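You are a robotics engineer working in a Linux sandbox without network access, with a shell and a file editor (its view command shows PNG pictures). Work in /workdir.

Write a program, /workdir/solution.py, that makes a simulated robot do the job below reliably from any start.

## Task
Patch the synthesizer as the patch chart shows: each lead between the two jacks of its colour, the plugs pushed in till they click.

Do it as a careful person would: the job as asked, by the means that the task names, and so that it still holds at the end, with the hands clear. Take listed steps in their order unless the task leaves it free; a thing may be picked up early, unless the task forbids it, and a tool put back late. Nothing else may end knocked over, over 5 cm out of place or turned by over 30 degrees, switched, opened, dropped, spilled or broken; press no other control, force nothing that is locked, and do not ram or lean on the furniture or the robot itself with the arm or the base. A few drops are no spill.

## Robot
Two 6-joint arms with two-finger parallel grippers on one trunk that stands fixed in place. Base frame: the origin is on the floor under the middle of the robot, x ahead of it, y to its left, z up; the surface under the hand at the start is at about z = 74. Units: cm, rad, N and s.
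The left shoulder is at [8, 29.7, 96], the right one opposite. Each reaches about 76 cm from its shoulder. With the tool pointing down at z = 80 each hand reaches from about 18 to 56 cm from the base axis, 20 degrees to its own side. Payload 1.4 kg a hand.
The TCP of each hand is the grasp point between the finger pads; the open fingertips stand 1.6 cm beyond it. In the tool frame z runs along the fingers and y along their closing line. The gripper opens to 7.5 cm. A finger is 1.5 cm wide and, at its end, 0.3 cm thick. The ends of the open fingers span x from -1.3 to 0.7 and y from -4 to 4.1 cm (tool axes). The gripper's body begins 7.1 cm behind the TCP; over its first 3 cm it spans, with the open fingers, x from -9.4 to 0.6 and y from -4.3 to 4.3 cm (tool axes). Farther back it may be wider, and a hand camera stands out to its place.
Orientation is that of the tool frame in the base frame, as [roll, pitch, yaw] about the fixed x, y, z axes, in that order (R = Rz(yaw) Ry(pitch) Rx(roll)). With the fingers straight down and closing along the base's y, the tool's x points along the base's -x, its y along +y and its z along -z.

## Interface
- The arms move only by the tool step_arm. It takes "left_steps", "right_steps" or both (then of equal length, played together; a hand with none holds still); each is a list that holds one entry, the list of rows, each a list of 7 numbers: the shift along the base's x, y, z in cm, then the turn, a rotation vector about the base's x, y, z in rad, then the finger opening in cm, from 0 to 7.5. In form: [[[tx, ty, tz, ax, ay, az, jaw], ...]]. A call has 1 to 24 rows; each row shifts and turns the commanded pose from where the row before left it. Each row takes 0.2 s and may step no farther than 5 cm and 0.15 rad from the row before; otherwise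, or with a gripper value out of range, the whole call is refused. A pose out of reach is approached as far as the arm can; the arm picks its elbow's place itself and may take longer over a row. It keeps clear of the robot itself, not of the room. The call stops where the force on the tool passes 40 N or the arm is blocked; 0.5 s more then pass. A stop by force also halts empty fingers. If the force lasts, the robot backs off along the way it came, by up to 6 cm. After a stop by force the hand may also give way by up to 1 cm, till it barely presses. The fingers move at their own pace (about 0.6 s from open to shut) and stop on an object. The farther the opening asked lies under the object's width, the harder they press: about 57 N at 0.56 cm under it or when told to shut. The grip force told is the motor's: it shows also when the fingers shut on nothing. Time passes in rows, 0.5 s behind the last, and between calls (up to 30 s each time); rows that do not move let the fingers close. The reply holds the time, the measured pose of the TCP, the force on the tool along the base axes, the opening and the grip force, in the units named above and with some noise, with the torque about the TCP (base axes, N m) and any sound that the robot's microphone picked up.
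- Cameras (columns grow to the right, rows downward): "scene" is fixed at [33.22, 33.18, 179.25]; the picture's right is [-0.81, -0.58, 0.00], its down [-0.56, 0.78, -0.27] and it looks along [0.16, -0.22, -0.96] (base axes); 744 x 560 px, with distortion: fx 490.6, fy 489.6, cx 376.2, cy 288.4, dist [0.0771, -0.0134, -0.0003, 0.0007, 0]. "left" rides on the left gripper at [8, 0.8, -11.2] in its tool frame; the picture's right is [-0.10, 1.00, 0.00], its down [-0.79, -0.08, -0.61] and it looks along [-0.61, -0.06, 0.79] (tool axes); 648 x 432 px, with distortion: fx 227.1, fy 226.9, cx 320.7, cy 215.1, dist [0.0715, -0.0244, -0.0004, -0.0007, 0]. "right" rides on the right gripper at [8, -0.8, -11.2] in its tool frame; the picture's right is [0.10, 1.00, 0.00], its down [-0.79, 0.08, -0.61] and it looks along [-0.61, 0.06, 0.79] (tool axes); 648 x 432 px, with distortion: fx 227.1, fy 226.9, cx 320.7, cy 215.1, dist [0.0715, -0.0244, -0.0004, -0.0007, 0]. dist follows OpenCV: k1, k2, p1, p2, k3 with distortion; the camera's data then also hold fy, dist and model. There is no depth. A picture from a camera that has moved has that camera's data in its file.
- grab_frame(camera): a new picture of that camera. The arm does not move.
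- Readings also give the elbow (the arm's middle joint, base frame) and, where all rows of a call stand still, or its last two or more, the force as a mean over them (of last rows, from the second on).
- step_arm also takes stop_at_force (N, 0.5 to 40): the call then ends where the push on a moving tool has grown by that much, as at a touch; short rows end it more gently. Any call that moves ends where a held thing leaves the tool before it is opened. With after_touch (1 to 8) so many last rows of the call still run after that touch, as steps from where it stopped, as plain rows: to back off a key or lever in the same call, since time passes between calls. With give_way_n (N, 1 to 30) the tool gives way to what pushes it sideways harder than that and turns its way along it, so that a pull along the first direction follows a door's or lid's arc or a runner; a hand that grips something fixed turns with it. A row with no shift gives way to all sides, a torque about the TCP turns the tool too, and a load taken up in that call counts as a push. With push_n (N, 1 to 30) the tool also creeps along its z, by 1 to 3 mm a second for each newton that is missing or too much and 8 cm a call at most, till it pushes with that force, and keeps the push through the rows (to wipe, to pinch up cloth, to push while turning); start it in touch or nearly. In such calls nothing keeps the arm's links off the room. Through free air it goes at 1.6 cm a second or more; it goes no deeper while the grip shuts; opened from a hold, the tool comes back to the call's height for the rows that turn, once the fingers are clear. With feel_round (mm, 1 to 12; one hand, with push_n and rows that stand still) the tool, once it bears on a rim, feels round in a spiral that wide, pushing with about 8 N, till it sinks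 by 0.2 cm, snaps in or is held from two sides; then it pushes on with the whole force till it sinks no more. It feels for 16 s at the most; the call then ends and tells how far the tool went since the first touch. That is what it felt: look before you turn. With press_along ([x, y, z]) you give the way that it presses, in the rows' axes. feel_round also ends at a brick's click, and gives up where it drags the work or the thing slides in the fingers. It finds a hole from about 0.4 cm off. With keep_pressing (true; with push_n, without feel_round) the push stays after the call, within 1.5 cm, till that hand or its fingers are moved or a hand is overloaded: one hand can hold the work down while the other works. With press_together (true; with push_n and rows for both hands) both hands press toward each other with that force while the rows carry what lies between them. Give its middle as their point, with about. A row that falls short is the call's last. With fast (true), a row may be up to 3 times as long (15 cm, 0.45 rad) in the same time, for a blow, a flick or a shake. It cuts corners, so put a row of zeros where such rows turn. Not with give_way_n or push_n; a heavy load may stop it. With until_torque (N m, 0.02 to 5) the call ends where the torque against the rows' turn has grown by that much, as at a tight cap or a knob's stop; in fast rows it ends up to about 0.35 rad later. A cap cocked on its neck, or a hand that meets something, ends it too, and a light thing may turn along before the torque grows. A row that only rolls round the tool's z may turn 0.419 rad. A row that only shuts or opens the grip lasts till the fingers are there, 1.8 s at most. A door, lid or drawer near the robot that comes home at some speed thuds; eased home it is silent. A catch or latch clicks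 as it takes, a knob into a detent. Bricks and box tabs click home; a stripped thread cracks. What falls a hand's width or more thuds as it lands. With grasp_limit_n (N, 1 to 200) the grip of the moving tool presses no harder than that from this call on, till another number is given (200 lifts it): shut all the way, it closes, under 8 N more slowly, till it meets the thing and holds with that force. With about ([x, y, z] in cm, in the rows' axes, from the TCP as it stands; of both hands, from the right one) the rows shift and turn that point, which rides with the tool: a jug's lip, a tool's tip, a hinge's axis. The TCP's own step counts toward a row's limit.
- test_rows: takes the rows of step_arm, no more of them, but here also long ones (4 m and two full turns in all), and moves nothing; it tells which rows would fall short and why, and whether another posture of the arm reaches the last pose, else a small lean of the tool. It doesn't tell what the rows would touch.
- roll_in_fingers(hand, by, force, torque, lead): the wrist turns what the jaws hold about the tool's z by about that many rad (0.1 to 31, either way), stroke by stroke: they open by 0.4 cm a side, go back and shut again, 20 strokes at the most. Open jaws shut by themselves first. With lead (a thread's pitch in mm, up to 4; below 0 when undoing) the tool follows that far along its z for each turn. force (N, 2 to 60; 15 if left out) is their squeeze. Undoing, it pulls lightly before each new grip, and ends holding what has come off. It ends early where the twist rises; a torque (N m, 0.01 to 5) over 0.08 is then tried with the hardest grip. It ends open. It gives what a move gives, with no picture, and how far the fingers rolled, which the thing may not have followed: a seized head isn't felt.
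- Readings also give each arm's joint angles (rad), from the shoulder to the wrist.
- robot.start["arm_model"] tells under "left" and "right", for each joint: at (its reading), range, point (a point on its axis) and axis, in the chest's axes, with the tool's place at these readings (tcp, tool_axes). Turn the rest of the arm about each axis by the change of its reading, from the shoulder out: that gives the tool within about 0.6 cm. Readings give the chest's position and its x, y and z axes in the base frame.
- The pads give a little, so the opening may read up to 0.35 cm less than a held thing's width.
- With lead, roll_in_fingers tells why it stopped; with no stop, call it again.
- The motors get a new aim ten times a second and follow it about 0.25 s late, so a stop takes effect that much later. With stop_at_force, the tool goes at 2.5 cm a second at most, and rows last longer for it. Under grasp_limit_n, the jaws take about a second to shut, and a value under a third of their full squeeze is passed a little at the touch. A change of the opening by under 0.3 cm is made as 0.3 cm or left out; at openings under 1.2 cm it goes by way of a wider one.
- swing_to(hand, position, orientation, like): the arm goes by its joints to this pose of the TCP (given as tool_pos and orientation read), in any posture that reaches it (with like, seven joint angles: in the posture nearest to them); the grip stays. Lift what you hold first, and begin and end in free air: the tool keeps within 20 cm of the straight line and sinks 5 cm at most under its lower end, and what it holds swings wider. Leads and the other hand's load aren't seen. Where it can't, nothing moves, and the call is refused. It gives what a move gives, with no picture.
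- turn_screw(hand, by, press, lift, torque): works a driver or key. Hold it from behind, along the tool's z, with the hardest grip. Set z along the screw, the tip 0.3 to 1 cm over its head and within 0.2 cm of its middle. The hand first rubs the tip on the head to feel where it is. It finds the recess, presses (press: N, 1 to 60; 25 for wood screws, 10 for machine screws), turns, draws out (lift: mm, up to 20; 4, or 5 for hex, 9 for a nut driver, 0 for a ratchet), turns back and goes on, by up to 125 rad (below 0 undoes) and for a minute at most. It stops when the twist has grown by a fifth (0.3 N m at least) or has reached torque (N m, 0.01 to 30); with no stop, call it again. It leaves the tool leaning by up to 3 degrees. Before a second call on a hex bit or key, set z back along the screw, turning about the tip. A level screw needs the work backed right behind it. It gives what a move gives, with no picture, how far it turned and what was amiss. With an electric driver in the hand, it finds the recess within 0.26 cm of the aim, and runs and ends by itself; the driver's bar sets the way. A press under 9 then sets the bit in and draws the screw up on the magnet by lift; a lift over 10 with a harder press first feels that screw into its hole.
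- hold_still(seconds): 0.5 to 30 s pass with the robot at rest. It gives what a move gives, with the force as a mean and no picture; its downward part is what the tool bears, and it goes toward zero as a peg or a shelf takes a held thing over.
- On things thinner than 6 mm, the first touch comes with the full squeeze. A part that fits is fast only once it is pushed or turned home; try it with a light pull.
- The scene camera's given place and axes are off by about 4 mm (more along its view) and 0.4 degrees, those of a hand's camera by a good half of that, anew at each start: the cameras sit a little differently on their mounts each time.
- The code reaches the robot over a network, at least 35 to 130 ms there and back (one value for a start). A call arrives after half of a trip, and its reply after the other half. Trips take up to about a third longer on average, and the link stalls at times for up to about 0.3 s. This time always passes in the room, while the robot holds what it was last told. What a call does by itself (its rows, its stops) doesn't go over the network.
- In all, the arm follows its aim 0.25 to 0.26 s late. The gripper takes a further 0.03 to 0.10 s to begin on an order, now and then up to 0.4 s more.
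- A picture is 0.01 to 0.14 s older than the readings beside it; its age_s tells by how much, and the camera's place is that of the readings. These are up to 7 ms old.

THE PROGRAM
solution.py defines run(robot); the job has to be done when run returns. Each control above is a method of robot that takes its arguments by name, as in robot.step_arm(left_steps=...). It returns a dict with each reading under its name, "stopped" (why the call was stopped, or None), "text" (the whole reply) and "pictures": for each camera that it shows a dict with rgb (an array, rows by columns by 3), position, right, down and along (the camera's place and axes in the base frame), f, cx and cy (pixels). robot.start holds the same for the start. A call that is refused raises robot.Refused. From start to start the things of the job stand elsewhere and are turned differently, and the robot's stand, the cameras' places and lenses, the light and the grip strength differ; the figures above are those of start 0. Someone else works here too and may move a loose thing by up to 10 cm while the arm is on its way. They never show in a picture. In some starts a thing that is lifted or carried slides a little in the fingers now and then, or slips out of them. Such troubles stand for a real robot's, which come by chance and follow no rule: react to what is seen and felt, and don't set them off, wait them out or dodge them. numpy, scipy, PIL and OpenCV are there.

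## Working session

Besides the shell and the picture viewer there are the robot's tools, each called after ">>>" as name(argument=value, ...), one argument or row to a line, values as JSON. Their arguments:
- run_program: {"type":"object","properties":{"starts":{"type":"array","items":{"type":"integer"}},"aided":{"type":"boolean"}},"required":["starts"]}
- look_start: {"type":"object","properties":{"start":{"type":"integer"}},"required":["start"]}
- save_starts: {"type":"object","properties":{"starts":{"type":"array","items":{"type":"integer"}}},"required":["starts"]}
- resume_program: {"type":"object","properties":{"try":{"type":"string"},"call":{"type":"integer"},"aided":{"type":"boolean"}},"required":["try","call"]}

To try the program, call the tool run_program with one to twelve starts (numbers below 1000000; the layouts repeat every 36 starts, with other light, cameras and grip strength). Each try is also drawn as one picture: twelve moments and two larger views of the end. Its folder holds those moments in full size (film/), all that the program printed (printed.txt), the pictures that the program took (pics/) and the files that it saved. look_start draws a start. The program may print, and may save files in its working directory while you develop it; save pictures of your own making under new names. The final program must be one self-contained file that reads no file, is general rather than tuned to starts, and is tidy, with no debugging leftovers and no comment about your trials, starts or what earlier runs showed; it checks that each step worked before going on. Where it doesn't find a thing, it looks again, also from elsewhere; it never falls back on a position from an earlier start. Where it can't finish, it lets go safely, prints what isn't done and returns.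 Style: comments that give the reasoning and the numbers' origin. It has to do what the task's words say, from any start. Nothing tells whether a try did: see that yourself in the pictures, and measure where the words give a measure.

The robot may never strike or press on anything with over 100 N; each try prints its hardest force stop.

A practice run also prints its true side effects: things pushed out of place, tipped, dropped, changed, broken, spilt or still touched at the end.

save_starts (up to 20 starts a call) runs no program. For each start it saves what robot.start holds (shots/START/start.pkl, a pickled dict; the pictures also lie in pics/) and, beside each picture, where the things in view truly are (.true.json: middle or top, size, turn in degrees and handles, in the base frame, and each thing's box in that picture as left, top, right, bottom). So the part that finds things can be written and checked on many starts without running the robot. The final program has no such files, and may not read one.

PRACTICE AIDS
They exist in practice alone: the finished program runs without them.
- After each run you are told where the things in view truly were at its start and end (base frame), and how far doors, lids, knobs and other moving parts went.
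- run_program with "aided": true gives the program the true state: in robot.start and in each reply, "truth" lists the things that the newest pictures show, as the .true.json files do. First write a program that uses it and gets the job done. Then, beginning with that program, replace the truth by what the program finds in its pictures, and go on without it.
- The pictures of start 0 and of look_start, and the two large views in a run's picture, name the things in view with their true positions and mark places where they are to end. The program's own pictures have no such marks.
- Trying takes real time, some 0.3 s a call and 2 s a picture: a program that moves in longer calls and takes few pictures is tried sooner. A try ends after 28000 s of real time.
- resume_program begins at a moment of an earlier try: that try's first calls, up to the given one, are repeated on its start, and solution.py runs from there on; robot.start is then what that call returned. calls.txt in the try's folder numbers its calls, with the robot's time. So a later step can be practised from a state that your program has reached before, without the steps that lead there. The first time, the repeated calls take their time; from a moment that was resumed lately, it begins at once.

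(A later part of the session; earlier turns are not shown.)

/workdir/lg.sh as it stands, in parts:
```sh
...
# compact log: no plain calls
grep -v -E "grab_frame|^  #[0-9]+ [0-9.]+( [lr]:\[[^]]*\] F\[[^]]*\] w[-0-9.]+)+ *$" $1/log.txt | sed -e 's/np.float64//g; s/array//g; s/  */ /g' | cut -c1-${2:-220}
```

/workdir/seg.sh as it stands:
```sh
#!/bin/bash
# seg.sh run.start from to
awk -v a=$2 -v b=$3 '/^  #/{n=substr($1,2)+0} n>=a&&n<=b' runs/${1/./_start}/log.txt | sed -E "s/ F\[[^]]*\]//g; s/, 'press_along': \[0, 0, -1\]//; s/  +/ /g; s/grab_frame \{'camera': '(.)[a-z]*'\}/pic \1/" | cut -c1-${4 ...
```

>>> run_program(
  starts=[36,38,40,41,46,48,49,50,51,52,54,55],
  aided=true,
)

```text
start 36: the program ran to its end; ended at 537 s after 411 calls; force stops 2, the hardest at 40 N; side effects: patch green plug b is still touched; patch green plug a is still touched; patch green lead is still touched; picture: runs/032_start36/film.png
truly, at the start (base frame, cm): red patch lead middle [48.6, -35.2, 74.3]; red plug middle [45.8, -26.0, 74.7], turned -27.0 degrees; red plug middle [50.0, -25.7, 74.7], turned -56.0 degrees; yellow patch lead middle [42.4, 32.2, 74.3]; yellow plug middle [38.0, 23.0, 74.7], turned -39.0 degrees; yellow plug middle [42.0, 22.0, 74.7], turned -95.0 degrees; green patch lead middle [67.8, -30.3, 74.3]; green plug middle [63.2, -21.2, 74.7], turned -14.0 degrees; green plug middle [67.3, -20.1, 74.7], turned -57.0 degrees; blue patch lead middle [27.7, 27.2, 74.3]; blue plug middle [26.3, 17.2, 74.7], turned -74.0 degrees; blue plug middle [30.5, 17.5, 74.7], turned -17.0 degrees; pink patch lead middle [39.9, -32.0, 74.3]; pink plug middle [37.7, -22.1, 74.7], turned -26.0 degrees; pink plug middle [41.9, -22.1, 74.7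], turned -30.0 degrees; purple patch lead middle [48.9, 34.4, 74.3]
truly, at the end (base frame, cm): red patch lead middle [48.6, -35.2, 74.3]; red plug middle [45.8, -26.0, 74.7], turned -27.0 degrees; yellow patch lead middle [42.4, 32.2, 74.3]; yellow plug middle [38.0, 23.0, 74.7], turned -39.0 degrees; yellow plug middle [42.0, 22.0, 74.7], turned -95.0 degrees; green patch lead middle [39.9, 2.8, 87.6]; green plug middle [33.0, 15.2, 87.9], turned -126.0 degrees; green plug middle [44.5, -2.0, 88.5], turned 4.0 degrees; blue patch lead middle [27.7, 27.2, 74.3]; blue plug middle [26.3, 17.2, 74.7], turned -74.0 degrees; blue plug middle [30.5, 17.5, 74.7], turned -17.0 degrees; pink patch lead middle [39.9, -32.0, 74.3]; pink plug middle [37.7, -22.1, 74.7], turned -26.0 degrees; pink plug middle [41.9, -22.1, 74.7], turned -30.0 degrees; purple patch lead middle [48.9, 34.4, 74.3]; purple plug middle [47.3, 24.4, 74.7], turned -22.0 degrees
done 536.7 1986 0 0

start 38: the program ran to its end; ended at 488 s after 371 calls; force stops 3, the hardest at 40 N; side effects: patch red plug b is still touched; patch red plug a is still touched; picture: runs/032_start38/film.png
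truly, at the start (base frame, cm): red patch lead middle [47.5, -32.6, 74.3]; red plug middle [45.0, -22.8, 74.7], turned -121.0 degrees; red plug middle [49.2, -22.6, 74.7], turned -22.0 degrees; yellow patch lead middle [38.9, 29.7, 74.3]; yellow plug middle [37.0, 19.7, 74.7], turned -23.0 degrees; yellow plug middle [41.2, 19.8, 74.7], turned -79.0 degrees; green patch lead middle [55.4, -31.0, 74.3]; green plug middle [53.0, -21.1, 74.7], turned -28.0 degrees; green plug middle [57.2, -20.9, 74.7], turned -71.0 degrees; blue patch lead middle [28.4, 32.6, 74.3]; blue plug middle [26.3, 22.7, 74.7], turned -78.0 degrees; blue plug middle [30.5, 22.7, 74.7], turned -21.0 degrees; pink patch lead middle [37.2, -32.0, 74.3]; pink plug middle [36.7, -21.9, 74.7], turned -38.0 degrees; pink plug middle [40.9, -22.6, 74.7], turned -33.0 degrees; purple patch lead middle [48.6, 31.5, 74.3]
truly, at the end (base frame, cm): red patch lead middle [32.0, 10.6, 86.4]; red plug middle [25.0, 20.7, 93.1], turned -140.0 degrees; red plug middle [39.2, 6.8, 88.3], turned -56.0 degrees; yellow patch lead middle [42.3, 31.2, 74.7]; yellow plug middle [37.6, 22.3, 74.7], turned 147.0 degrees; yellow plug middle [40.3, 21.9, 74.7], turned 169.0 degrees; green patch lead middle [55.4, -31.0, 74.3]; green plug middle [53.0, -21.1, 74.7], turned -28.0 degrees; green plug middle [57.2, -20.9, 74.7], turned -71.0 degrees; blue patch lead middle [28.4, 32.6, 74.3]; blue plug middle [26.3, 22.7, 74.7], turned -78.0 degrees; blue plug middle [30.5, 22.7, 74.7], turned -21.0 degrees; pink patch lead middle [37.2, -32.0, 74.3]; pink plug middle [36.7, -21.9, 74.7], turned -38.0 degrees; pink plug middle [40.9, -22.6, 74.7], turned -33.0 degrees; purple patch lead middle [55.5, 31.2, 75.4]
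done 488.1 1769 0 0

start 40: the program ran to its end; ended at 556 s after 407 calls; force stops 0; side effects: patch orange plug a is still touched; patch orange plug b is still touched; patch orange lead is still touched; picture: runs/032_start40/film.png
truly, at the start (base frame, cm): red patch lead middle [48.6, -41.9, 75.1]; red plug middle [48.2, -32.0, 74.7], turned 9.0 degrees; red plug middle [51.9, -33.1, 74.7], turned -24.0 degrees; yellow patch lead middle [41.2, 27.3, 74.3]; yellow plug middle [38.3, 17.6, 74.7], turned -30.0 degrees; yellow plug middle [42.5, 17.2, 74.7], turned -85.0 degrees; green patch lead middle [66.1, -29.5, 74.3]; green plug middle [62.3, -20.1, 74.7], turned -19.0 degrees; green plug middle [66.4, -19.3, 74.7], turned -62.0 degrees; blue patch lead middle [30.0, 24.1, 74.3]; blue plug middle [29.1, 14.0, 74.7], turned -72.0 degrees; blue plug middle [33.3, 14.5, 74.7], turned -15.0 degrees; pink patch lead middle [40.8, -38.2, 74.3]; pink plug middle [37.6, -28.5, 74.7], turned -114.0 degrees; pink plug middle [41.8, -28.2, 74.7], turned -16.0 degrees; purple patch lead middle [50.5, 27.2, 74.3]
truly, at the end (base frame, cm): red patch lead middle [48.6, -41.9, 75.1]; red plug middle [48.2, -32.0, 74.7], turned 9.0 degrees; red plug middle [51.9, -33.1, 74.7], turned -24.0 degrees; yellow patch lead middle [41.2, 27.3, 74.3]; green patch lead middle [66.1, -29.5, 74.3]; green plug middle [62.3, -20.1, 74.7], turned -19.0 degrees; green plug middle [66.4, -19.3, 74.7], turned -62.0 degrees; blue patch lead middle [30.0, 24.1, 74.3]; blue plug middle [29.1, 14.0, 74.7], turned -72.0 degrees; blue plug middle [33.3, 14.5, 74.7], turned -15.0 degrees; pink patch lead middle [40.8, -38.2, 74.3]; pink plug middle [37.6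, -28.5, 74.7], turned -114.0 degrees; pink plug middle [41.8, -28.2, 74.7], turned -16.0 degrees; purple patch lead middle [50.5, 27.2, 74.3]; purple plug middle [46.9, 17.7, 74.7], turned -33.0 degrees; purple plug middle [51.0, 17.0, 74.7], turned -89.0 degrees
done 556.0 1834 0 0

start 41: the program ran to its end; ended at 603 s after 422 calls; force stops 1, the hardest at 40 N; side effects: patch red plug b is still touched; picture: runs/032_start41/film.png
truly, at the start (base frame, cm): red patch lead middle [54.0, -30.5, 74.3]; red plug middle [51.3, -21.6, 74.7], turned -15.0 degrees; red plug middle [55.5, -21.0, 74.7], turned -13.0 degrees; yellow patch lead middle [40.4, 23.9, 74.3]; yellow plug middle [34.3, 15.7, 74.7], turned -64.0 degrees; yellow plug middle [38.2, 13.9, 74.7], turned -160.0 degrees; green patch lead middle [65.5, -26.3, 74.3]; green plug middle [66.9, -16.3, 74.7], turned -49.0 degrees; green plug middle [70.9, -17.7, 74.7], turned -92.0 degrees; blue patch lead middle [32.6, 40.8, 74.3]; blue plug middle [34.8, 30.9, 74.7], turned -36.0 degrees; blue plug middle [38.6, 32.6, 74.7], turned 2.0 degrees; pink patch lead middle [44.1, -31.0, 74.3]; pink plug middle [42.9, -21.0, 74.7], turned -46.0 degrees; pink plug middle [46.9, -22.0, 74.7], turned -161.0 degrees; purple patch lead middle [47.2, 38.3, 74.3]
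truly, at the end (base frame, cm): red patch lead middle [47.3, 10.1, 85.2]; red plug middle [51.3, 16.6, 79.8], turned -8.0 degrees; red plug middle [41.2, -1.3, 92.2], turned -161.0 degrees; yellow patch lead middle [40.4, 23.9, 74.3]; yellow plug middle [34.3, 15.7, 74.7], turned -28.0 degrees; yellow plug middle [38.1, 14.0, 75.1], turned -65.0 degrees; green patch lead middle [65.5, -26.3, 74.3]; green plug middle [66.9, -16.3, 74.7], turned -49.0 degrees; green plug middle [70.9, -17.7, 74.7], turned -92.0 degrees; blue patch lead middle [32.6, 40.8, 74.3]; blue plug middle [34.8, 30.9, 74.7], turned -36.0 degrees; blue plug middle [38.6, 32.6, 74.7], turned 2.0 degrees; pink patch lead middle [44.1, -31.0, 74.3]; pink plug middle [42.9, -21.0, 74.7], turned -46.0 degrees; pink plug middle [46.9, -22.0, 74.7], turned -161.0 degrees; purple patch lead middle [47.2, 38.3, 74.3]
done 602.4 1822 0 0

start 46: the program ran to its end; ended at 528 s after 357 calls; force stops 0; side effects: patch orange plug a is still touched; patch orange plug b is still touched; patch orange lead is still touched; picture: runs/032_start46/film.png
truly, at the start (base frame, cm): red patch lead middle [43.4, -45.1, 74.3]; red plug middle [40.7, -35.6, 74.7], turned -36.0 degrees; red plug middle [44.9, -35.6, 74.7], turned -85.0 degrees; yellow patch lead middle [34.2, 23.5, 74.3]; yellow plug middle [31.7, 13.6, 74.7], turned -27.0 degrees; yellow plug middle [35.9, 13.4, 74.7], turned -83.0 degrees; green patch lead middle [52.3, -47.4, 74.3]; green plug middle [50.2, -37.4, 74.7], turned -30.0 degrees; green plug middle [54.4, -37.4, 74.7], turned -72.0 degrees; blue patch lead middle [25.9, 21.2, 74.3]; blue plug middle [24.0, 11.2, 74.7], turned -77.0 degrees; blue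 plug middle [28.2, 11.3, 74.7], turned -20.0 degrees; pink patch lead middle [24.5, -32.4, 74.3]; pink plug middle [24.6, -22.2, 74.7], turned -61.0 degrees; pink plug middle [28.7, -23.2, 74.7], turned -47.0 degrees; purple patch lead middle [42.3, 19.6, 74.3]
truly, at the end (base frame, cm): red patch lead middle [43.4, -45.1, 74.3]; red plug middle [40.7, -35.6, 74.7], turned -36.0 degrees; red plug middle [44.9, -35.6, 74.7], turned -85.0 degrees; yellow patch lead middle [34.2, 23.5, 74.3]; yellow plug middle [31.7, 13.6, 74.7], turned -27.0 degrees; yellow plug middle [35.9, 13.4, 74.7], turned -83.0 degrees; green patch lead middle [52.3, -47.4, 74.3]; green plug middle [50.2, -37.4, 74.7], turned -30.0 degrees; green plug middle [54.4, -37.4, 74.7], turned -72.0 degrees; blue patch lead middle [25.9, 21.2, 74.3]; blue plug middle [24.0, 11.2, 74.7], turned -77.0 degrees; blue plug middle [28.2, 11.3, 74.7], turned -20.0 degrees; pink patch lead middle [24.5, -32.4, 74.3]; pink plug middle [24.6, -22.2, 74.7], turned -61.0 degrees; pink plug middle [28.7, -23.2, 74.7], turned -47.0 degrees; purple patch lead middle [42.3, 19.6, 74.3]
truly, parts that move: synthesizer speed knob turns from 0 (shut) to 270 (open) degrees: 135 at the start, 135 to 135 on the way, 135 at the end; flat card box left front ear turns from 90 (shut) to 0 (open) degrees: 0 at the start, 0 to 0 on the way, 0 at the end; flat card box inner wall turns from 90 (shut) to 0 (open) degrees: 0 at the start, 0 to 0 on the way, 0 at the end; synthesizer volume knob turns from 0 (shut) to 270 (open) degrees: 135 at the start, 135 to 135 on the way, 135 at the end
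done 527.5 1872 0 0

start 48: the program ran to its end; ended at 592 s after 387 calls; force stops 0; side effects: patch green plug b is still touched; patch green plug a is still touched; patch green lead is still touched; picture: runs/032_start48/film.png
truly, at the start (base frame, cm): red patch lead middle [52.9, -46.3, 74.3]; red plug middle [52.0, -36.5, 74.7], turned -35.0 degrees; red plug middle [56.2, -36.5, 74.7], turned -28.0 degrees; yellow patch lead middle [44.2, 23.1, 74.3]; yellow plug middle [42.5, 13.0, 74.7], turned -22.0 degrees; yellow plug middle [46.7, 13.2, 74.7], turned -78.0 degrees; green patch lead middle [66.3, -43.4, 74.3]; green plug middle [63.4, -33.7, 74.7], turned -24.0 degrees; green plug middle [67.5, -33.3, 74.7], turned -67.0 degrees; blue patch lead middle [37.1, 23.7, 74.3]; blue plug middle [34.4, 14.0, 74.7], turned -82.0 degrees; blue plug middle [38.5, 13.7, 74.7], turned -25.0 degrees; pink patch lead middle [43.0, -42.7, 74.3]; pink plug middle [41.6, -32.6, 74.7], turned -34.0 degrees; pink plug middle [45.8, -32.9, 74.7], turned -29.0 degrees; purple patch lead middle [51.3, 25.9, 74.3]
truly, at the end (base frame, cm): red patch lead middle [52.9, -46.3, 74.3]; red plug middle [52.0, -36.5, 74.7], turned -35.0 degrees; red plug middle [56.2, -36.5, 74.7], turned -28.0 degrees; yellow patch lead middle [44.2, 23.1, 74.3]; yellow plug middle [42.5, 13.0, 74.7], turned -22.0 degrees; yellow plug middle [46.7, 13.2, 74.7], turned -78.0 degrees; green patch lead middle [40.0, -2.8, 94.3]; green plug middle [39.5, 10.4, 92.7], turned 39.0 degrees; green plug middle [46.9, -7.8, 91.5], turned 168.0 degrees; blue patch lead middle [37.1, 23.7, 74.3]; blue plug middle [34.4, 14.0, 74.7], turned -82.0 degrees; blue plug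 middle [38.5, 13.7, 74.7], turned -25.0 degrees; pink patch lead middle [43.0, -42.7, 74.3]; pink plug middle [41.6, -32.6, 74.7], turned -34.0 degrees; pink plug middle [45.8, -32.9, 74.7], turned -29.0 degrees; purple patch lead middle [51.3, 25.9, 74.3]
done 591.8 1758 0 0

start 49: the program ran to its end; ended at 58 s after 31 calls; force stops 0; side effects: none; picture: runs/032_start49/film.png
truly, at the start (base frame, cm): red patch lead middle [38.5, -49.7, 74.3]; red plug middle [35.9, -40.1, 74.7], turned -28.0 degrees; red plug middle [40.1, -40.0, 74.7], turned -60.0 degrees; yellow patch lead middle [29.2, 21.1, 74.3]; yellow plug middle [28.3, 10.9, 74.7], turned -147.0 degrees; yellow plug middle [32.5, 11.5, 74.7], turned -36.0 degrees; green patch lead middle [46.1, -51.0, 74.3]; green plug middle [45.2, -40.7, 74.7], turned -23.0 degrees; green plug middle [49.3, -41.7, 74.7], turned -114.0 degrees; blue patch lead middle [24.3, 14.1, 74.3]; blue plug middle [18.7, 6.0, 74.7], turned -113.0 degrees; blue plug middle [22.4, 4.0, 74.7], turned -37.0 degrees; pink patch lead middle [26.5, -48.1, 74.3]; pink plug middle [27.1, -37.9, 74.7], turned -34.0 degrees; pink plug middle [31.2, -39.1, 74.7], turned -46.0 degrees; purple patch lead middle [39.1, 17.2, 74.3]
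truly, at the end (base frame, cm): red patch lead middle [38.5, -49.7, 74.3]; red plug middle [35.9, -40.1, 74.7], turned -28.0 degrees; red plug middle [40.1, -40.0, 74.7], turned -60.0 degrees; yellow patch lead middle [29.2, 21.1, 74.3]; yellow plug middle [28.3, 10.9, 74.7], turned -147.0 degrees; yellow plug middle [32.5, 11.5, 74.7], turned -36.0 degrees; green patch lead middle [46.1, -51.0, 74.3]; green plug middle [45.2, -40.7, 74.7], turned -23.0 degrees; green plug middle [49.3, -41.7, 74.7], turned -114.0 degrees; blue patch lead middle [24.3, 14.1, 74.3]; blue plug middle [18.7, 6.0, 74.7], turned -113.0 degrees; blue plug middle [22.4, 4.0, 74.7], turned -37.0 degrees; pink patch lead middle [26.5, -48.1, 74.3]; pink plug middle [27.1, -37.9, 74.7], turned -34.0 degrees; pink plug middle [31.2, -39.1, 74.7], turned -46.0 degrees; purple patch lead middle [39.1, 17.2, 74.3]
gave up the left hand cannot reach [ 32.   6. 100.]
done 57.7 107 0 0

start 50: the program ran to its end; ended at 552 s after 367 calls; force stops 0; side effects: patch red plug b is still touched; patch red plug a is still touched; patch red lead is still touched; picture: runs/032_start50/film.png
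truly, at the start (base frame, cm): red patch lead middle [55.0, -45.9, 74.3]; red plug middle [52.2, -36.1, 74.7], turned -98.0 degrees; red plug middle [56.4, -35.9, 74.7], turned -21.0 degrees; yellow patch lead middle [41.8, 20.1, 74.3]; yellow plug middle [42.7, 10.0, 74.7], turned -8.0 degrees; yellow plug middle [46.7, 11.2, 74.7], turned -64.0 degrees; green patch lead middle [61.2, -48.0, 74.3]; green plug middle [61.6, -37.8, 74.7], turned -42.0 degrees; green plug middle [65.7, -38.8, 74.7], turned -57.0 degrees; blue patch lead middle [33.4, 17.0, 74.3]; blue plug middle [31.3, 7.1, 74.7], turned -79.0 degrees; blue plug middle [35.4, 7.0, 74.7], turned -22.0 degrees; pink patch lead middle [49.1, -48.0, 74.3]; pink plug middle [43.7, -39.4, 74.7], turned -6.0 degrees; pink plug middle [47.6, -38.0, 74.7], turned -10.0 degrees; purple patch lead middle [55.5, 15.3, 74.3]
truly, at the end (base frame, cm): red patch lead middle [35.6, -4.3, 92.0]; red plug middle [33.9, 9.8, 93.0], turned -135.0 degrees; red plug middle [37.7, -10.1, 92.6], turned -1.0 degrees; yellow patch lead middle [41.8, 20.1, 74.3]; yellow plug middle [42.7, 10.0, 74.7], turned -8.0 degrees; yellow plug middle [46.7, 11.2, 74.7], turned -64.0 degrees; green patch lead middle [61.2, -48.0, 74.3]; green plug middle [62.6, -38.2, 74.7], turned -41.0 degrees; green plug middle [65.7, -38.8, 74.7], turned -69.0 degrees; blue patch lead middle [33.4, 17.0, 74.3]; blue plug middle [31.3, 7.1, 74.7], turned -79.0 degrees; blue plug middle [35.4, 7.0, 74.7], turned -22.0 degrees; pink patch lead middle [49.1, -48.0, 74.3]; pink plug middle [43.7, -39.4, 74.7], turned -6.0 degrees; pink plug middle [47.6, -38.0, 74.7], turned -10.0 degrees; purple patch lead middle [55.5, 15.3, 74.3]
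done 551.1 1757 0 0

start 51: the program ran to its end; ended at 290 s after 200 calls; force stops 1, the hardest at 40 N; side effects: patch green plug a is still touched; picture: runs/032_start51/film.png
truly, at the start (base frame, cm): red patch lead middle [44.4, -35.9, 74.3]; red plug middle [42.5, -27.2, 74.7], turned -19.0 degrees; red plug middle [46.7, -26.8, 74.7], turned -15.0 degrees; yellow patch lead middle [37.0, 35.1, 74.3]; yellow plug middle [33.1, 25.7, 74.7], turned -35.0 degrees; yellow plug middle [37.2, 24.9, 74.7], turned -91.0 degrees; green patch lead middle [57.6, -29.5, 74.3]; green plug middle [55.6, -19.5, 74.7], turned -29.0 degrees; green plug middle [59.8, -19.5, 74.7], turned -72.0 degrees; blue patch lead middle [23.2, 33.6, 74.3]; blue plug middle [22.5, 23.5, 74.7], turned -71.0 degrees; blue plug middle [26.6, 24.0, 74.7], turned -14.0 degrees; pink patch lead middle [34.6, -35.4, 74.3]; pink plug middle [32.1, -25.6, 74.7], turned -12.0 degrees; pink plug middle [36.3, -25.5, 74.7], turned -24.0 degrees; purple patch lead middle [42.6, 31.8, 74.3]
truly, at the end (base frame, cm): red patch lead middle [44.4, -35.9, 74.3]; red plug middle [42.5, -27.2, 74.7], turned -19.0 degrees; red plug middle [46.7, -26.8, 74.7], turned -15.0 degrees; yellow patch lead middle [37.0, 35.1, 74.3]; yellow plug middle [33.1, 25.7, 74.7], turned -35.0 degrees; yellow plug middle [37.2, 24.9, 74.7], turned -91.0 degrees; green patch lead middle [33.4, 11.9, 84.7]; green plug middle [26.5, 20.8, 93.1], turned -143.0 degrees; green plug middle [38.6, 4.9, 79.9], turned -74.0 degrees; blue patch lead middle [23.2, 33.6, 74.3]; blue plug middle [22.5, 23.5, 74.7], turned -71.0 degrees; blue plug middle [26.6, 24.0, 74.7], turned -14.0 degrees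; pink patch lead middle [34.6, -35.4, 74.3]; pink plug middle [32.1, -25.6, 74.7], turned -12.0 degrees; pink plug middle [36.3, -25.5, 74.7], turned -24.0 degrees; purple patch lead middle [42.6, 31.8, 74.3]
done 290.2 867 0 0

start 52: the program ran to its end; ended at 573 s after 396 calls; force stops 1, the hardest at 40 N; side effects: patch orange plug b is still touched; patch orange plug a is still touched; patch orange lead is still touched; picture: runs/032_start52/film.png
truly, at the start (base frame, cm): red patch lead middle [53.6, -34.4, 74.3]; red plug middle [50.9, -24.7, 74.7], turned -20.0 degrees; red plug middle [55.1, -24.5, 74.7], turned -27.0 degrees; yellow patch lead middle [42.9, 29.7, 74.3]; yellow plug middle [41.3, 19.7, 74.7], turned -22.0 degrees; yellow plug middle [45.4, 19.9, 74.7], turned -78.0 degrees; green patch lead middle [60.8, -35.9, 74.3]; green plug middle [60.6, -25.5, 74.7], turned -32.0 degrees; green plug middle [64.4, -27.1, 74.7], turned -157.0 degrees; blue patch lead middle [34.6, 23.7, 74.3]; blue plug middle [32.3, 13.9, 74.7], turned -80.0 degrees; blue plug middle [36.5, 13.8, 74.7], turned -23.0 degrees; pink patch lead middle [43.7, -33.8, 74.3]; pink plug middle [42.9, -23.6, 74.7], turned -37.0 degrees; pink plug middle [47.0, -24.2, 74.7], turned -32.0 degrees; purple patch lead middle [52.9, 30.8, 74.3]
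truly, at the end (base frame, cm): red patch lead middle [53.6, -34.4, 74.3]; red plug middle [50.9, -24.7, 74.7], turned -20.0 degrees; red plug middle [55.1, -24.5, 74.7], turned -27.0 degrees; yellow patch lead middle [42.9, 29.7, 74.3]; yellow plug middle [41.3, 19.7, 74.7], turned -22.0 degrees; yellow plug middle [45.4, 19.9, 74.7], turned -78.0 degrees; green patch lead middle [60.8, -35.9, 74.3]; green plug middle [60.6, -25.5, 74.7], turned -32.0 degrees; green plug middle [64.4, -27.1, 74.7], turned -157.0 degrees; blue patch lead middle [34.6, 23.7, 74.3]; blue plug middle [32.3, 13.9, 74.7], turned -80.0 degrees; blue plug middle [36.5, 13.8, 74.7], turned -23.0 degrees; pink patch lead middle [43.7, -33.8, 74.3]; pink plug middle [42.9, -23.6, 74.7], turned -37.0 degrees; pink plug middle [47.0, -24.2, 74.7], turned -32.0 degrees; purple patch lead middle [52.9, 30.8, 74.3]
done 572.9 1759 0 0

start 54: the program ran to its end; ended at 525 s after 419 calls; force stops 0; side effects: patch green plug b is still touched; patch green plug a is still touched; patch green lead is still touched; picture: runs/032_start54/film.png
truly, at the start (base frame, cm): red patch lead middle [50.2, -38.0, 74.3]; red plug middle [47.8, -28.1, 74.7], turned -121.0 degrees; red plug middle [52.0, -28.0, 74.7], turned -22.0 degrees; yellow patch lead middle [40.8, 30.6, 74.3]; yellow plug middle [39.0, 20.6, 74.7], turned -45.0 degrees; yellow plug middle [43.2, 20.7, 74.7], turned -45.0 degrees; green patch lead middle [58.6, -37.2, 74.3]; green plug middle [58.1, -27.1, 74.7], turned -39.0 degrees; green plug middle [62.2, -27.7, 74.7], turned -81.0 degrees; blue patch lead middle [30.6, 29.2, 74.3]; blue plug middle [30.2, 19.1, 74.7], turned -69.0 degrees;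 blue plug middle [34.3, 19.7, 74.7], turned -12.0 degrees; pink patch lead middle [38.6, -36.9, 74.3]; pink plug middle [39.4, -26.8, 74.7], turned -46.0 degrees; pink plug middle [43.4, -28.0, 74.7], turned -41.0 degrees; purple patch lead middle [49.1, 26.6, 74.3]
truly, at the end (base frame, cm): red patch lead middle [50.2, -38.0, 74.3]; red plug middle [47.8, -28.1, 74.7], turned -121.0 degrees; red plug middle [52.0, -28.0, 74.7], turned -22.0 degrees; yellow patch lead middle [40.8, 30.6, 74.3]; yellow plug middle [39.0, 20.6, 74.7], turned -45.0 degrees; yellow plug middle [43.2, 20.7, 74.7], turned -45.0 degrees; green patch lead middle [39.5, 8.8, 87.8]; green plug middle [30.6, 18.0, 88.1], turned -129.0 degrees; green plug middle [44.7, 6.7, 87.1], turned -36.0 degrees; blue patch lead middle [30.6, 29.2, 74.3]; blue plug middle [30.2, 19.1, 74.7], turned -69.0 degrees; blue plug middle [34.3, 19.7, 74.7], turned -12.0 degrees; pink patch lead middle [38.6, -36.9, 74.3]; pink plug middle [39.4, -26.8, 74.7], turned -46.0 degrees; pink plug middle [43.4, -28.0, 74.7], turned -41.0 degrees; purple patch lead middle [49.1, 26.6, 74.3]
done 525.2 1888 0 0

start 55: the program ran to its end; ended at 538 s after 385 calls; force stops 5, the hardest at 44 N; side effects: patch orange plug b is still touched; patch orange plug a is still touched; patch orange lead is still touched; picture: runs/032_start55/film.png
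truly, at the start (base frame, cm): red patch lead middle [49.1, -35.0, 74.3]; red plug middle [46.6, -25.9, 74.7], turned -12.0 degrees; red plug middle [50.8, -25.3, 74.7], turned -11.0 degrees; yellow patch lead middle [38.4, 31.0, 74.3]; yellow plug middle [38.0, 20.8, 74.7], turned -15.0 degrees; yellow plug middle [42.1, 21.5, 74.7], turned -71.0 degrees; green patch lead middle [56.4, -31.0, 74.3]; green plug middle [56.6, -20.8, 74.7], turned -39.0 degrees; green plug middle [60.7, -21.7, 74.7], turned -95.0 degrees; blue patch lead middle [29.7, 21.9, 74.3]; blue plug middle [27.0, 12.2, 74.7], turned -82.0 degrees; blue plug middle [31.2, 11.9, 74.7], turned -25.0 degrees; pink patch lead middle [41.3, -30.3, 74.3]; pink plug middle [38.6, -20.5, 74.7], turned -27.0 degrees; pink plug middle [42.8, -20.2, 74.7], turned -21.0 degrees; purple patch lead middle [50.0, 32.7, 74.3]
truly, at the end (base frame, cm): red patch lead middle [49.1, -35.0, 74.3]; red plug middle [46.6, -25.9, 74.7], turned -12.0 degrees; red plug middle [50.8, -25.3, 74.7], turned -11.0 degrees; yellow patch lead middle [38.3, 31.5, 74.3]; yellow plug middle [38.2, 21.9, 74.7], turned 6.0 degrees; yellow plug middle [42.1, 21.5, 74.7], turned -3.0 degrees; green patch lead middle [56.4, -31.0, 74.3]; green plug middle [56.6, -20.8, 74.7], turned -39.0 degrees; green plug middle [60.7, -21.7, 74.7], turned -95.0 degrees; blue patch lead middle [29.7, 21.9, 74.3]; blue plug middle [27.0, 12.2, 74.7], turned -82.0 degrees; blue plug middle [31.2, 11.9, 74.7], turned -25.0 degrees; pink patch lead middle [41.3, -30.3, 74.3]; pink plug middle [38.6, -20.5, 74.7], turned -27.0 degrees; pink plug middle [42.8, -20.2, 74.7], turned -21.0 degrees; purple patch lead middle [50.0, 32.7, 74.3]
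done 538.0 1876 0 0
```

```bash
cd /workdir; for k in 36 38 40 41 46 48 50 51 52 54 55; do echo "== $k $(grep misfits runs/032_start$k/log.txt | cut -c1-70)"; grep "^TRIAL" runs/032_start$k/log.txt | sed -E 's/np.float64//g; s/ \[\[.*//; s/ \[\]$//; s/TRIAL \([0-9], [0-9]\) //; s/tilt \[[^]]*\] true //; s/  +/ /g; s/z \[[^]]*\]//' | tr '\n' '|' | cut -c1-900; echo; done; cat runs/032_start*/log.txt | grep -o "z \[.*" | sed -E 's/np.float64//g; s/\] .*//' | sort | uniq -c | sort -rn
```

```text
== 36 misfits [0.2 1.  0.7 0.7 1.7 0.3 1.1 1.  0.6 0.9 0.3] [18, 18, 15, 18,
2 direct |2 stall 1.67 true 1.7 tilt:OK |2 stall 1.95 true 2.0 tilt:OK |4 stall 1.04 true 1.1 shift:0.7 give:0.3 tilt:OK |1 direct |1 stall 1.90 true 1.9 give:0.4 tilt:OK |2 direct |3 stall 1.29 true 1.3 tilt:OK |0 direct |2 stall 1.79 true 1.8 give:0.1 tilt:OK |3 stall 1.36 true 1.4 shift:0.2 tilt:OK |2 stall 1.90 true 1.9 give:0.1 shift:OK |9 stall 0.35 true 0.9 tilt:1.8 give:0.1 shift:-0.0|TRIAL trouble a move fell short (stopped in row 3 (right hand): the force on the tool passed its limit at 40 N (the readings are from after the stop); the commanded pose is now the measured one)|16 miss -1.66/-1.3 miss -0.71/-0.8 miss -0.72/-1.0 miss -0.69/-0.7 miss -0.62/-0.8 stall 0.54 true -4.0 shift:4.3 give:0.1 tilt:-0.1|

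== 38 misfits [0.1 1.2 0.9 0.9 1.1 0.4 0.6 0.5 0.8 0.6 0.4] [18, 17, 15, 18,
2 miss -0.06/0.1 direct |3 stall 1.36 true 1.4 shift:0.2 tilt:OK |3 stall 1.09 true 1.1 shift:0.0 give:0.2 tilt:1.7|TRIAL trouble a move fell short (stopped in row 3 (right hand): the force on the tool passed its limit at 40 N (the readings are from after the stop); the commanded pose is now the measured one)|TRIAL trouble a move fell short (stopped in row 3 (right hand): the force on the tool passed its limit at 40 N (the readings are from after the stop); the commanded pose is now the measured one)|TRIAL trouble the plug gives way in the fingers|TRIAL trouble the plug gives way in the fingers|TRIAL trouble the plug gives way in the fingers|34 stall 0.70 true 0.1 give:2.1 tilt:1.7 shift:-0.3|TRIAL trouble the plug gives way in the fingers|TRIAL trouble the plug gives way in the fingers|TRIAL trouble the plug gives way in the fingers|TRIAL trouble the plug gives way in the fingers|TRIAL 

== 40 misfits [0.2 0.2 0.5 0.6 0.9 0.9 0.6 1.3 0.3 0.3 0.4] [18, 18, 15, 18,
None stall 1.06 true nan shift:OK |None stall 2.82 true nan tilt:OK |None direct |None direct |None direct |None stall 1.25 true nan shift:0.3 give:OK |None direct |None direct |None stall 1.09 true nan give:0.3 shift:0.9 tilt:OK |None stall 1.73 true nan give:0.2 shift:OK |None stall 1.03 true nan shift:-0.0 give:0.6 tilt:1.2|TRIAL trouble the plug gives way in the fingers|None stall 5.07 true nan shift:-0.1 give:0.2 tilt:0.1|None miss -0.35/nan miss 0.01/nan miss -0.05/nan miss 0.02/nan miss -0.02/nan miss -0.02/nan miss 0.03/nan miss -0.03/nan|None stall 5.47 true nan shift:-0.1 tilt:0.4 give:0.1|

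== 41 misfits [0.  0.7 0.4 0.4 0.6 0.3 0.5 0.3 0.8 1.9 0.6] [18, 18, 16, 18,
1 direct |4 stall 1.06 true 1.1 tilt:1.2 give:0.1 shift:0.2|3 miss 0.21/0.0 stall 1.78 true 1.3 shift:0.3 tilt:1.0 give:0.4|1 miss 0.21/0.0 stall 3.31 true 2.8 give:0.0 shift:-0.1 tilt:OK |1 direct |4 stall 1.23 true 0.8 tilt:OK |5 stall 1.39 true 0.9 shift:-0.0 tilt:2.0 give:0.1|9 miss 0.30/0.0 miss -0.05/0.1 miss -0.19/0.0 miss 0.20/0.1 stall 1.41 true 0.1 give:0.5 tilt:-0.3 shift:0.0|5 miss -0.01/0.1 stall 0.83 true 0.0 shift:0.3 tilt:0.0 give:0.2|TRIAL trouble the left hand cannot reach [55. 7. 88.]|4 stall 1.89 true 0.0 tilt:-0.0 give:0.1 shift:-0.1|2 stall 3.25 true 1.9 give:0.1 shift:OK |4 stall 2.30 true 0.1 give:0.0 tilt:-0.0 shift:-0.0|TRIAL trouble a plug has slipped out of the fingers|

== 46 misfits [0.2 0.8 1.  0.8 0.2 0.5 1.  0.6 0.5 0.3] [18, 14, 18, 17, 15,
None stall 1.56 true 1.7 shift:0.4 give:OK |None direct |1 direct |None stall 1.47 true nan give:0.3 shift:OK |4 stall 1.07 true 1.1 give:0.2 shift:0.3 tilt:0.7|None miss 0.06/nan stall 0.68 true nan give:OK |None stall 0.85 true 0.9 tilt:1.6 shift:OK |None stall 2.28 true 2.4 tilt:OK |None stall 0.97 true 1.0 tilt:OK |3 stall 0.85 true 0.9 give:0.8 shift:0.3 tilt:OK |None stall 1.03 true nan give:0.2 tilt:1.6 shift:OK |

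== 48 misfits [0.1 0.8 0.9 1.2 1.6 0.3 1.  0.9 0.4 0.5 0.4] [18, 18, 15, 18,
2 stall 1.34 true 1.7 tilt:OK |4 stall 1.14 true 1.2 shift:0.4 give:OK |3 stall 0.21 true 0.7 tilt:0.7 shift:0.0 give:0.6|24 miss -0.86/-0.5 miss -1.09/-1.4 miss -0.91/-1.7 miss -1.05/-2.1 miss -0.86/-2.2 miss -1.13/-2.6 miss -1.03/-2.3 miss -1.01/-2.0|TRIAL trouble the right hand cannot reach [34. -9. 88.]|TRIAL trouble the right hand cannot reach [34. -9. 88.]|TRIAL trouble the right hand cannot reach [ 41. -11. 88.]|TRIAL trouble the right hand cannot reach [38. -8. 88.]|TRIAL trouble the right hand cannot reach [38. -8. 88.]|TRIAL trouble the right hand cannot reach [41. -7. 88.]|TRIAL trouble the right hand cannot reach [ 37. -12. 88.]|TRIAL trouble the right hand cannot reach [ 34. -12. 88.]|TRIAL trouble the right hand cannot reach [ 37. -15. 88.]|TRIAL trouble the right hand cannot reach [34. -9. 88.]|TRIAL trouble the right hand cannot reach [ 37. -12. 88.]|TRIAL trouble the rig

== 50 misfits [0.1 0.8 0.4 0.8 1.4 0.6 0.3 1.1 0.5 0.4 0.2] [18, 18, 16, 18,
3 stall 1.28 true 1.4 shift:0.6 give:OK |2 stall 0.11 true 0.5 shift:1.7 give:0.2 tilt:0.1|17 miss -0.83/-0.8 miss -0.57/-0.9 miss -0.43/-1.2 miss -0.59/-1.5 miss -0.67/-1.9 miss -0.58/-2.1 miss -0.67/-2.3 miss -0.68/-2.5|TRIAL trouble the right hand cannot reach [ 31. -15. 87.]|TRIAL trouble the right hand cannot reach [ 34. -12. 81.]|TRIAL trouble the right hand cannot reach [ 38. -11. 103.]|TRIAL trouble the right hand cannot reach [ 42. -11. 103.]|TRIAL trouble the right hand cannot reach [ 45. -15. 103.]|TRIAL trouble the right hand cannot reach [ 38. -11. 103.]|TRIAL trouble the right hand cannot reach [ 41. -15. 103.]|TRIAL trouble the right hand cannot reach [ 45. -15. 103.]|TRIAL trouble the right hand cannot reach [ 46. -7. 103.]|TRIAL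 trouble the right hand cannot reach [ 42. -11. 103.]|TRIAL trouble the right hand cannot reach [ 46. -11. 103.]|TRIAL trouble the right hand can

== 51 misfits [1.2 0.6 0.7 0.7 0.5 0.7 1.  1.2 0.6 0.4] [17, 15, 18, 18, 18,
1 miss -0.24/0.1 direct |3 stall 1.12 true 1.2 tilt:OK |3 stall 1.54 true 1.6 shift:0.3 tilt:OK |4 stall 0.93 true 1.0 give:0.1 tilt:1.1 shift:0.4|1 stall -0.09 true 2.3 tilt:OK |TRIAL trouble a plug has slipped out of the fingers|

== 52 misfits [0.1 0.5 0.6 0.4 1.3 0.8 0.6 1.3 0.6 0.7 0.3] [18, 18, 15, 18,
None stall 1.89 true nan tilt:OK |TRIAL trouble a move fell short (stopped in row 3 (left hand): the force on the tool passed its limit at 40 N (the readings are from after the stop); the commanded pose is now the measured one)|None miss -1.07/nan miss -1.15/nan miss -1.13/nan miss -1.19/nan miss -0.98/nan miss -0.99/nan miss -1.04/nan miss -0.81/nan|TRIAL trouble the left hand cannot reach [32. 2. 75.]|TRIAL trouble the left hand cannot reach [39. 6. 80.]|TRIAL trouble the left hand cannot reach [38. 10. 80.]|TRIAL trouble the left hand cannot reach [39. 6. 80.]|TRIAL trouble the left hand cannot reach [37. 13. 80.]|TRIAL trouble the left hand cannot reach [33. 9. 76.]|TRIAL trouble the left hand cannot reach [33. -0. 80.]|TRIAL trouble the left hand cannot reach [36. 3. 80.]|TRIAL trouble the left hand cannot reach [37. 13. 80.]|TRIAL trouble the left hand cannot reach [35. 7. 80.]|TRI

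== 54 misfits [0.1 0.5 0.7 1.1 1.6 0.8 0.8 1.5 1.1 0.5 0.7] [18, 17, 15, 18,
6 stall 0.65 true 0.9 shift:0.1 give:0.3 tilt:OK |1 direct |8 stall 0.67 true 0.8 give:0.4 tilt:0.7 shift:0.4|TRIAL trouble the plug gives way in the fingers|TRIAL trouble the plug gives way in the fingers|TRIAL trouble the plug gives way in the fingers|11 miss -0.24/0.1 miss 0.07/0.2 stall 0.45 true 0.7 tilt:1.3 shift:OK |1 stall 1.93 true 2.0 give:OK |3 stall 1.34 true 1.4 give:0.1 tilt:OK |4 miss 0.03/0.1 stall 1.05 true 1.1 tilt:1.5 shift:0.0 give:0.2|6 direct |3 stall 1.70 true 0.1 tilt:-0.1 shift:-0.0 give:0.3|6 stall 1.98 true 0.1 shift:-0.3 give:0.4 tilt:0.2|2 miss 0.14/0.0 miss -0.09/0.0 miss 0.13/0.0 miss -0.21/0.0 miss 0.17/0.0 miss -0.10/0.0 miss 0.10/0.0 miss -0.24/0.0|

== 55 misfits [0.1 0.9 0.6 1.2 1.3 0.3 1.5 0.6 0.9 1.5 0.4] [18, 18, 15, 18,
None miss 0.17/nan stall 0.69 true nan give:0.2 shift:-0.0 tilt:1.4|None miss 0.43/nan miss -1.77/nan stall 3.82 true nan shift:-0.1 tilt:0.0 give:0.1|None stall 5.87 true nan shift:-0.1 give:0.1 tilt:-0.0|None stall 5.01 true nan shift:-0.1 tilt:0.1 give:0.0|None miss 0.25/nan miss -0.08/nan miss 0.09/nan miss -0.11/nan miss 0.12/nan miss -0.22/nan miss 0.22/nan miss -0.39/nan|None stall 4.56 true nan give:0.0 shift:-0.1 tilt:0.1|None miss -0.00/nan miss 0.01/nan miss 0.06/nan miss -0.17/nan miss 0.20/nan miss -0.09/nan miss 0.10/nan miss -0.29/nan|None stall 6.85 true nan give:-0.1 shift:-0.1 tilt:0.3|None stall 3.70 true nan give:-0.1 shift:-0.1 tilt:-0.1|None stall 4.07 true nan tilt:-0.2 give:-0.0 shift:-0.1|None stall 4.09 true nan shift:-0.2 give:0.2 tilt:-0.1|

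     31 z [(79.8), (79.8)
     12 z [None, None
      6 z [(79.9), (79.9), (79.9)
      2 z [(80.0), (80.0), (80.0)
      1 z [(79.9), (79.9), (80.0)
      1 z [(79.9), (79.8), (79.8)
```

```bash
cd /workdir && for k in 36 40 46 54 48 51 41; do echo -n "$k: "; grep "^TRIAL (" runs/032_start$k/log.txt | grep -o "\[\[.*" | uniq -c | tr '\n' ' ' | tr -s ' '; echo; done; grep -h -B1 "rescue" runs/032_start*/log.txt | grep -c pop; grep -h "rescue" runs/032_start*/log.txt | awk '{print $2,$3,$4}' | sort | uniq -c; grep -h -B1 "rescue" runs/032_start*/log.txt | grep -i "stopped" | cut -c1-250 | head; ./seg.sh 032.52 85 112 190 | grep -v -E "^(ends|drift|midline)"
```

```text
36: 
40: 
46: 
54: 
48: 
51: 
41: 
0
     48 give 0.6 False
      2 give 0.6 True
     44 give 1.0 False
      4 give 1.0 True
     47 shift 0.6 False
      5 shift 0.6 True
     43 shift 1.0 False
      4 shift 1.0 True
     42 tilt 0.6 False
     14 tilt 0.6 True
     34 tilt 1.0 False
      8 tilt 1.0 True
  #157 254.2 l:[53.09, 16.1, 80.94] F[-0.2, -0.3, 4.6] w1.25 {'push_n': 22, 'press_along': [0, 0, -1]} {'stopped': 'stopped in row 11 (left hand): the force on the tool passed its limit at 40 N (the readings are from after the stop); the commande', '
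  rescue tilt 1.0 False [52.81 16.23 80.65] stopped in row 11 (left hand): the force on the tool passed its limit at 40 N (the readings are from after the stop); the commanded pose is now the measured one
  #344 474.6 l:[39.14, 6.41, 82.18] F[2.3, -2.0, 3.3] w1.21 {'push_n': 22, 'press_along': [0, 0, -1]} {'stopped': 'stopped in row 6 (left hand): the force on the tool passed its limit at 44 N (the readings are from after the stop); the commanded', 's
  rescue tilt 1.0 False [38.13  8.03 80.9 ] stopped in row 6 (left hand): the force on the tool passed its limit at 44 N (the readings are from after the stop); the commanded pose is now the measured one
  #358 494.2 l:[44.87, 7.77, 82.11] F[-1.5, 0.1, 6.8] w1.21 {'push_n': 22, 'press_along': [0, 0, -1]} {'stopped': 'stopped in row 6 (left hand): the force on the tool passed its limit at 40 N (the readings are from after the stop); the commanded', 's
  rescue tilt 1.0 False [43.67  9.26 80.89] stopped in row 6 (left hand): the force on the tool passed its limit at 40 N (the readings are from after the stop); the commanded pose is now the measured one
  #359 495.7 l:[45.87, 7.25, 82.22] F[0.9, -0.1, 4.2] w1.21 {'push_n': 22, 'press_along': [0, 0, -1], 'give_way_n': 1.5} {'stopped': 'stopped in row 5 (left hand): the force on the tool passed its limit at 40 N (the readings are from after the stop);
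  rescue give 0.6 False [44.71  8.71 80.91] stopped in row 5 (left hand): the force on the tool passed its limit at 40 N (the readings are from after the stop); the commanded pose is now the measured one
  #360 497.1 l:[47.11, 6.57, 82.33] F[1.8, -0.9, 1.0] w1.21 {'push_n': 27, 'press_along': [0, 0, -1], 'give_way_n': 1.5} {'stopped': 'stopped in row 5 (left hand): the force on the tool passed its limit at 40 N (the readings are from after the stop);
  rescue give 1.0 False [46.    7.99 80.9 ] stopped in row 5 (left hand): the force on the tool passed its limit at 40 N (the readings are from after the stop); the commanded pose is now the measured one
 #85 147.8 l:[43.35, -13.85, 89.68] w1.26 
 #86 pic l
 #87 149.2 l:[43.65, -14.0, 87.54] w1.26 
 #88 pic l
 #89 150.4 l:[43.63, -13.85, 86.04] w1.26 
 #90 152.5 l:[43.82, -14.07, 84.0] w1.26 {'push_n': 10} 
push 10 2.07
 #91 154.5 l:[43.8, -14.0, 83.4] w1.26 {'push_n': 20} 
push 20 2.67
 #92 156.5 l:[43.81, -14.04, 83.01] w1.26 {'push_n': 27} 
push 27 3.07
 #93 pic l
 #94 159.5 l:[43.88, -14.18, 81.78] w1.26 {'push_n': 22} {'heard': 'snap'}
 rescue tilt 0.6 True [ 43.4 -12.16 80.65] None
 #95 pic l
 #96 161.0 l:[43.96, -14.2, 82.19] w1.26 {'push_n': 1} 
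 #97 162.3 l:[44.03, -14.15, 82.18] w2.74 
 #98 pic l
 #99 pic l
 #100 163.4 l:[43.95, -14.25, 82.33] w2.74 
 #101 164.2 l:[43.52, -14.2, 82.29] w2.74 
 #102 165.1 l:[43.47, -14.14, 82.45] w2.74 
 #103 166.3 l:[43.47, -14.13, 82.35] w1.26 
drawn 1.26 [ 1.78 -0.08 4.85]
 #104 168.8 l:[42.17, -12.81, 85.19] w1.26 
TRIAL (5, 2) tilt [1. 0.] true None stall 1.89 true nan tilt:OK z [None, None] []
 #105 170.1 l:[43.56, -11.38, 88.62] w1.26 r:[29.0, -23.87, 88.75] w0.5 {'stopped': 'stopped in row 3 (left hand): the force on the tool passed its limit at 40 N (the readings are from after
TRIAL trouble a move fell short (stopped in row 3 (left hand): the force on the tool passed its limit at 40 N (the readings are from after the stop); the commanded pose is now the measured o
 #106 171.7 l:[43.94, -11.48, 88.95] w1.26 r:[29.04, -23.91, 88.74] w0.5 {'seconds': 1.0} {'stops so far': '1, the hardest at 40 N'}
 #107 172.9 r:[29.16, -23.76, 92.96] w0.5 {'stops so far': '1, the hardest at 40 N'}
 #108 174.4 l:[52.11, -4.7, 95.33] w1.26 r:[35.63, -18.69, 88.61] w0.5 {'stops so far': '1, the hardest at 40 N'}
 #109 175.7 l:[52.06, -4.89, 90.0] w1.26 {'stops so far': '1, the hardest at 40 N'}
 #110 pic l
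 #111 177.3 l:[50.2, -3.74, 87.37] w1.26 {'stops so far': '1, the hardest at 40 N'}
 #112 pic l
```

```bash
cd /workdir && for k in 36 38 40 41 46 48 50 51 52 54 55; do echo -n "$k: "; grep -A1 "^drawn" runs/032_start$k/log.txt | grep "^  #" | sed -E "s/.*F\[([^]]*)\].*(heard': 'pop).*/P/; s/.*F\[([^]]*)\].*/[\1]/" | tr '\n' ' '; echo; done; grep -c "^drawn" runs/03[01]_start*/log.txt | tr '\n' ' ' | sed 's/runs\///g; s/\/log.txt//g'; grep -E "synth" runs/032_start{52,48,50,38,55}/log.txt | cut -c1-80 | head
```

```text
36: P P P P P P P P P P P [-0.6, -2.5, -17.4] 
38: P P 
40: P P P P P P P P P P 
41: P P P P P 
46: P P P P P P P P P P 
48: P [3.7, -2.5, -21.2] 
50: [3.5, -3.0, -21.2] 
51: P P P P 
52: [-10.4, 13.8, -17.8] 
54: P P P P P P 
55: 
030_start36:0 030_start37:0 030_start38:0 030_start39:0 030_start40:0 030_start42:0 030_start43:0 030_start44:0 030_start45:0 030_start46:0 030_start47:0 030_start48:0 031_start36:1 031_start38:1 031_start40:2 031_start41:2 031_start46:1 031_start48:1 031_start49:1 031_start50:4 031_start51:1 031_start52:1 031_start54:1 031_start55:1 runs/032_start52/log.txt:synth [47, 47] 0.03
runs/032_start48/log.txt:synth [47, 47] 0.02
runs/032_start50/log.txt:synth [47, 47] 0.05
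runs/032_start38/log.txt:synth [47, 47] 0.03
runs/032_start55/log.txt:synth [47, 47] 0.04
```

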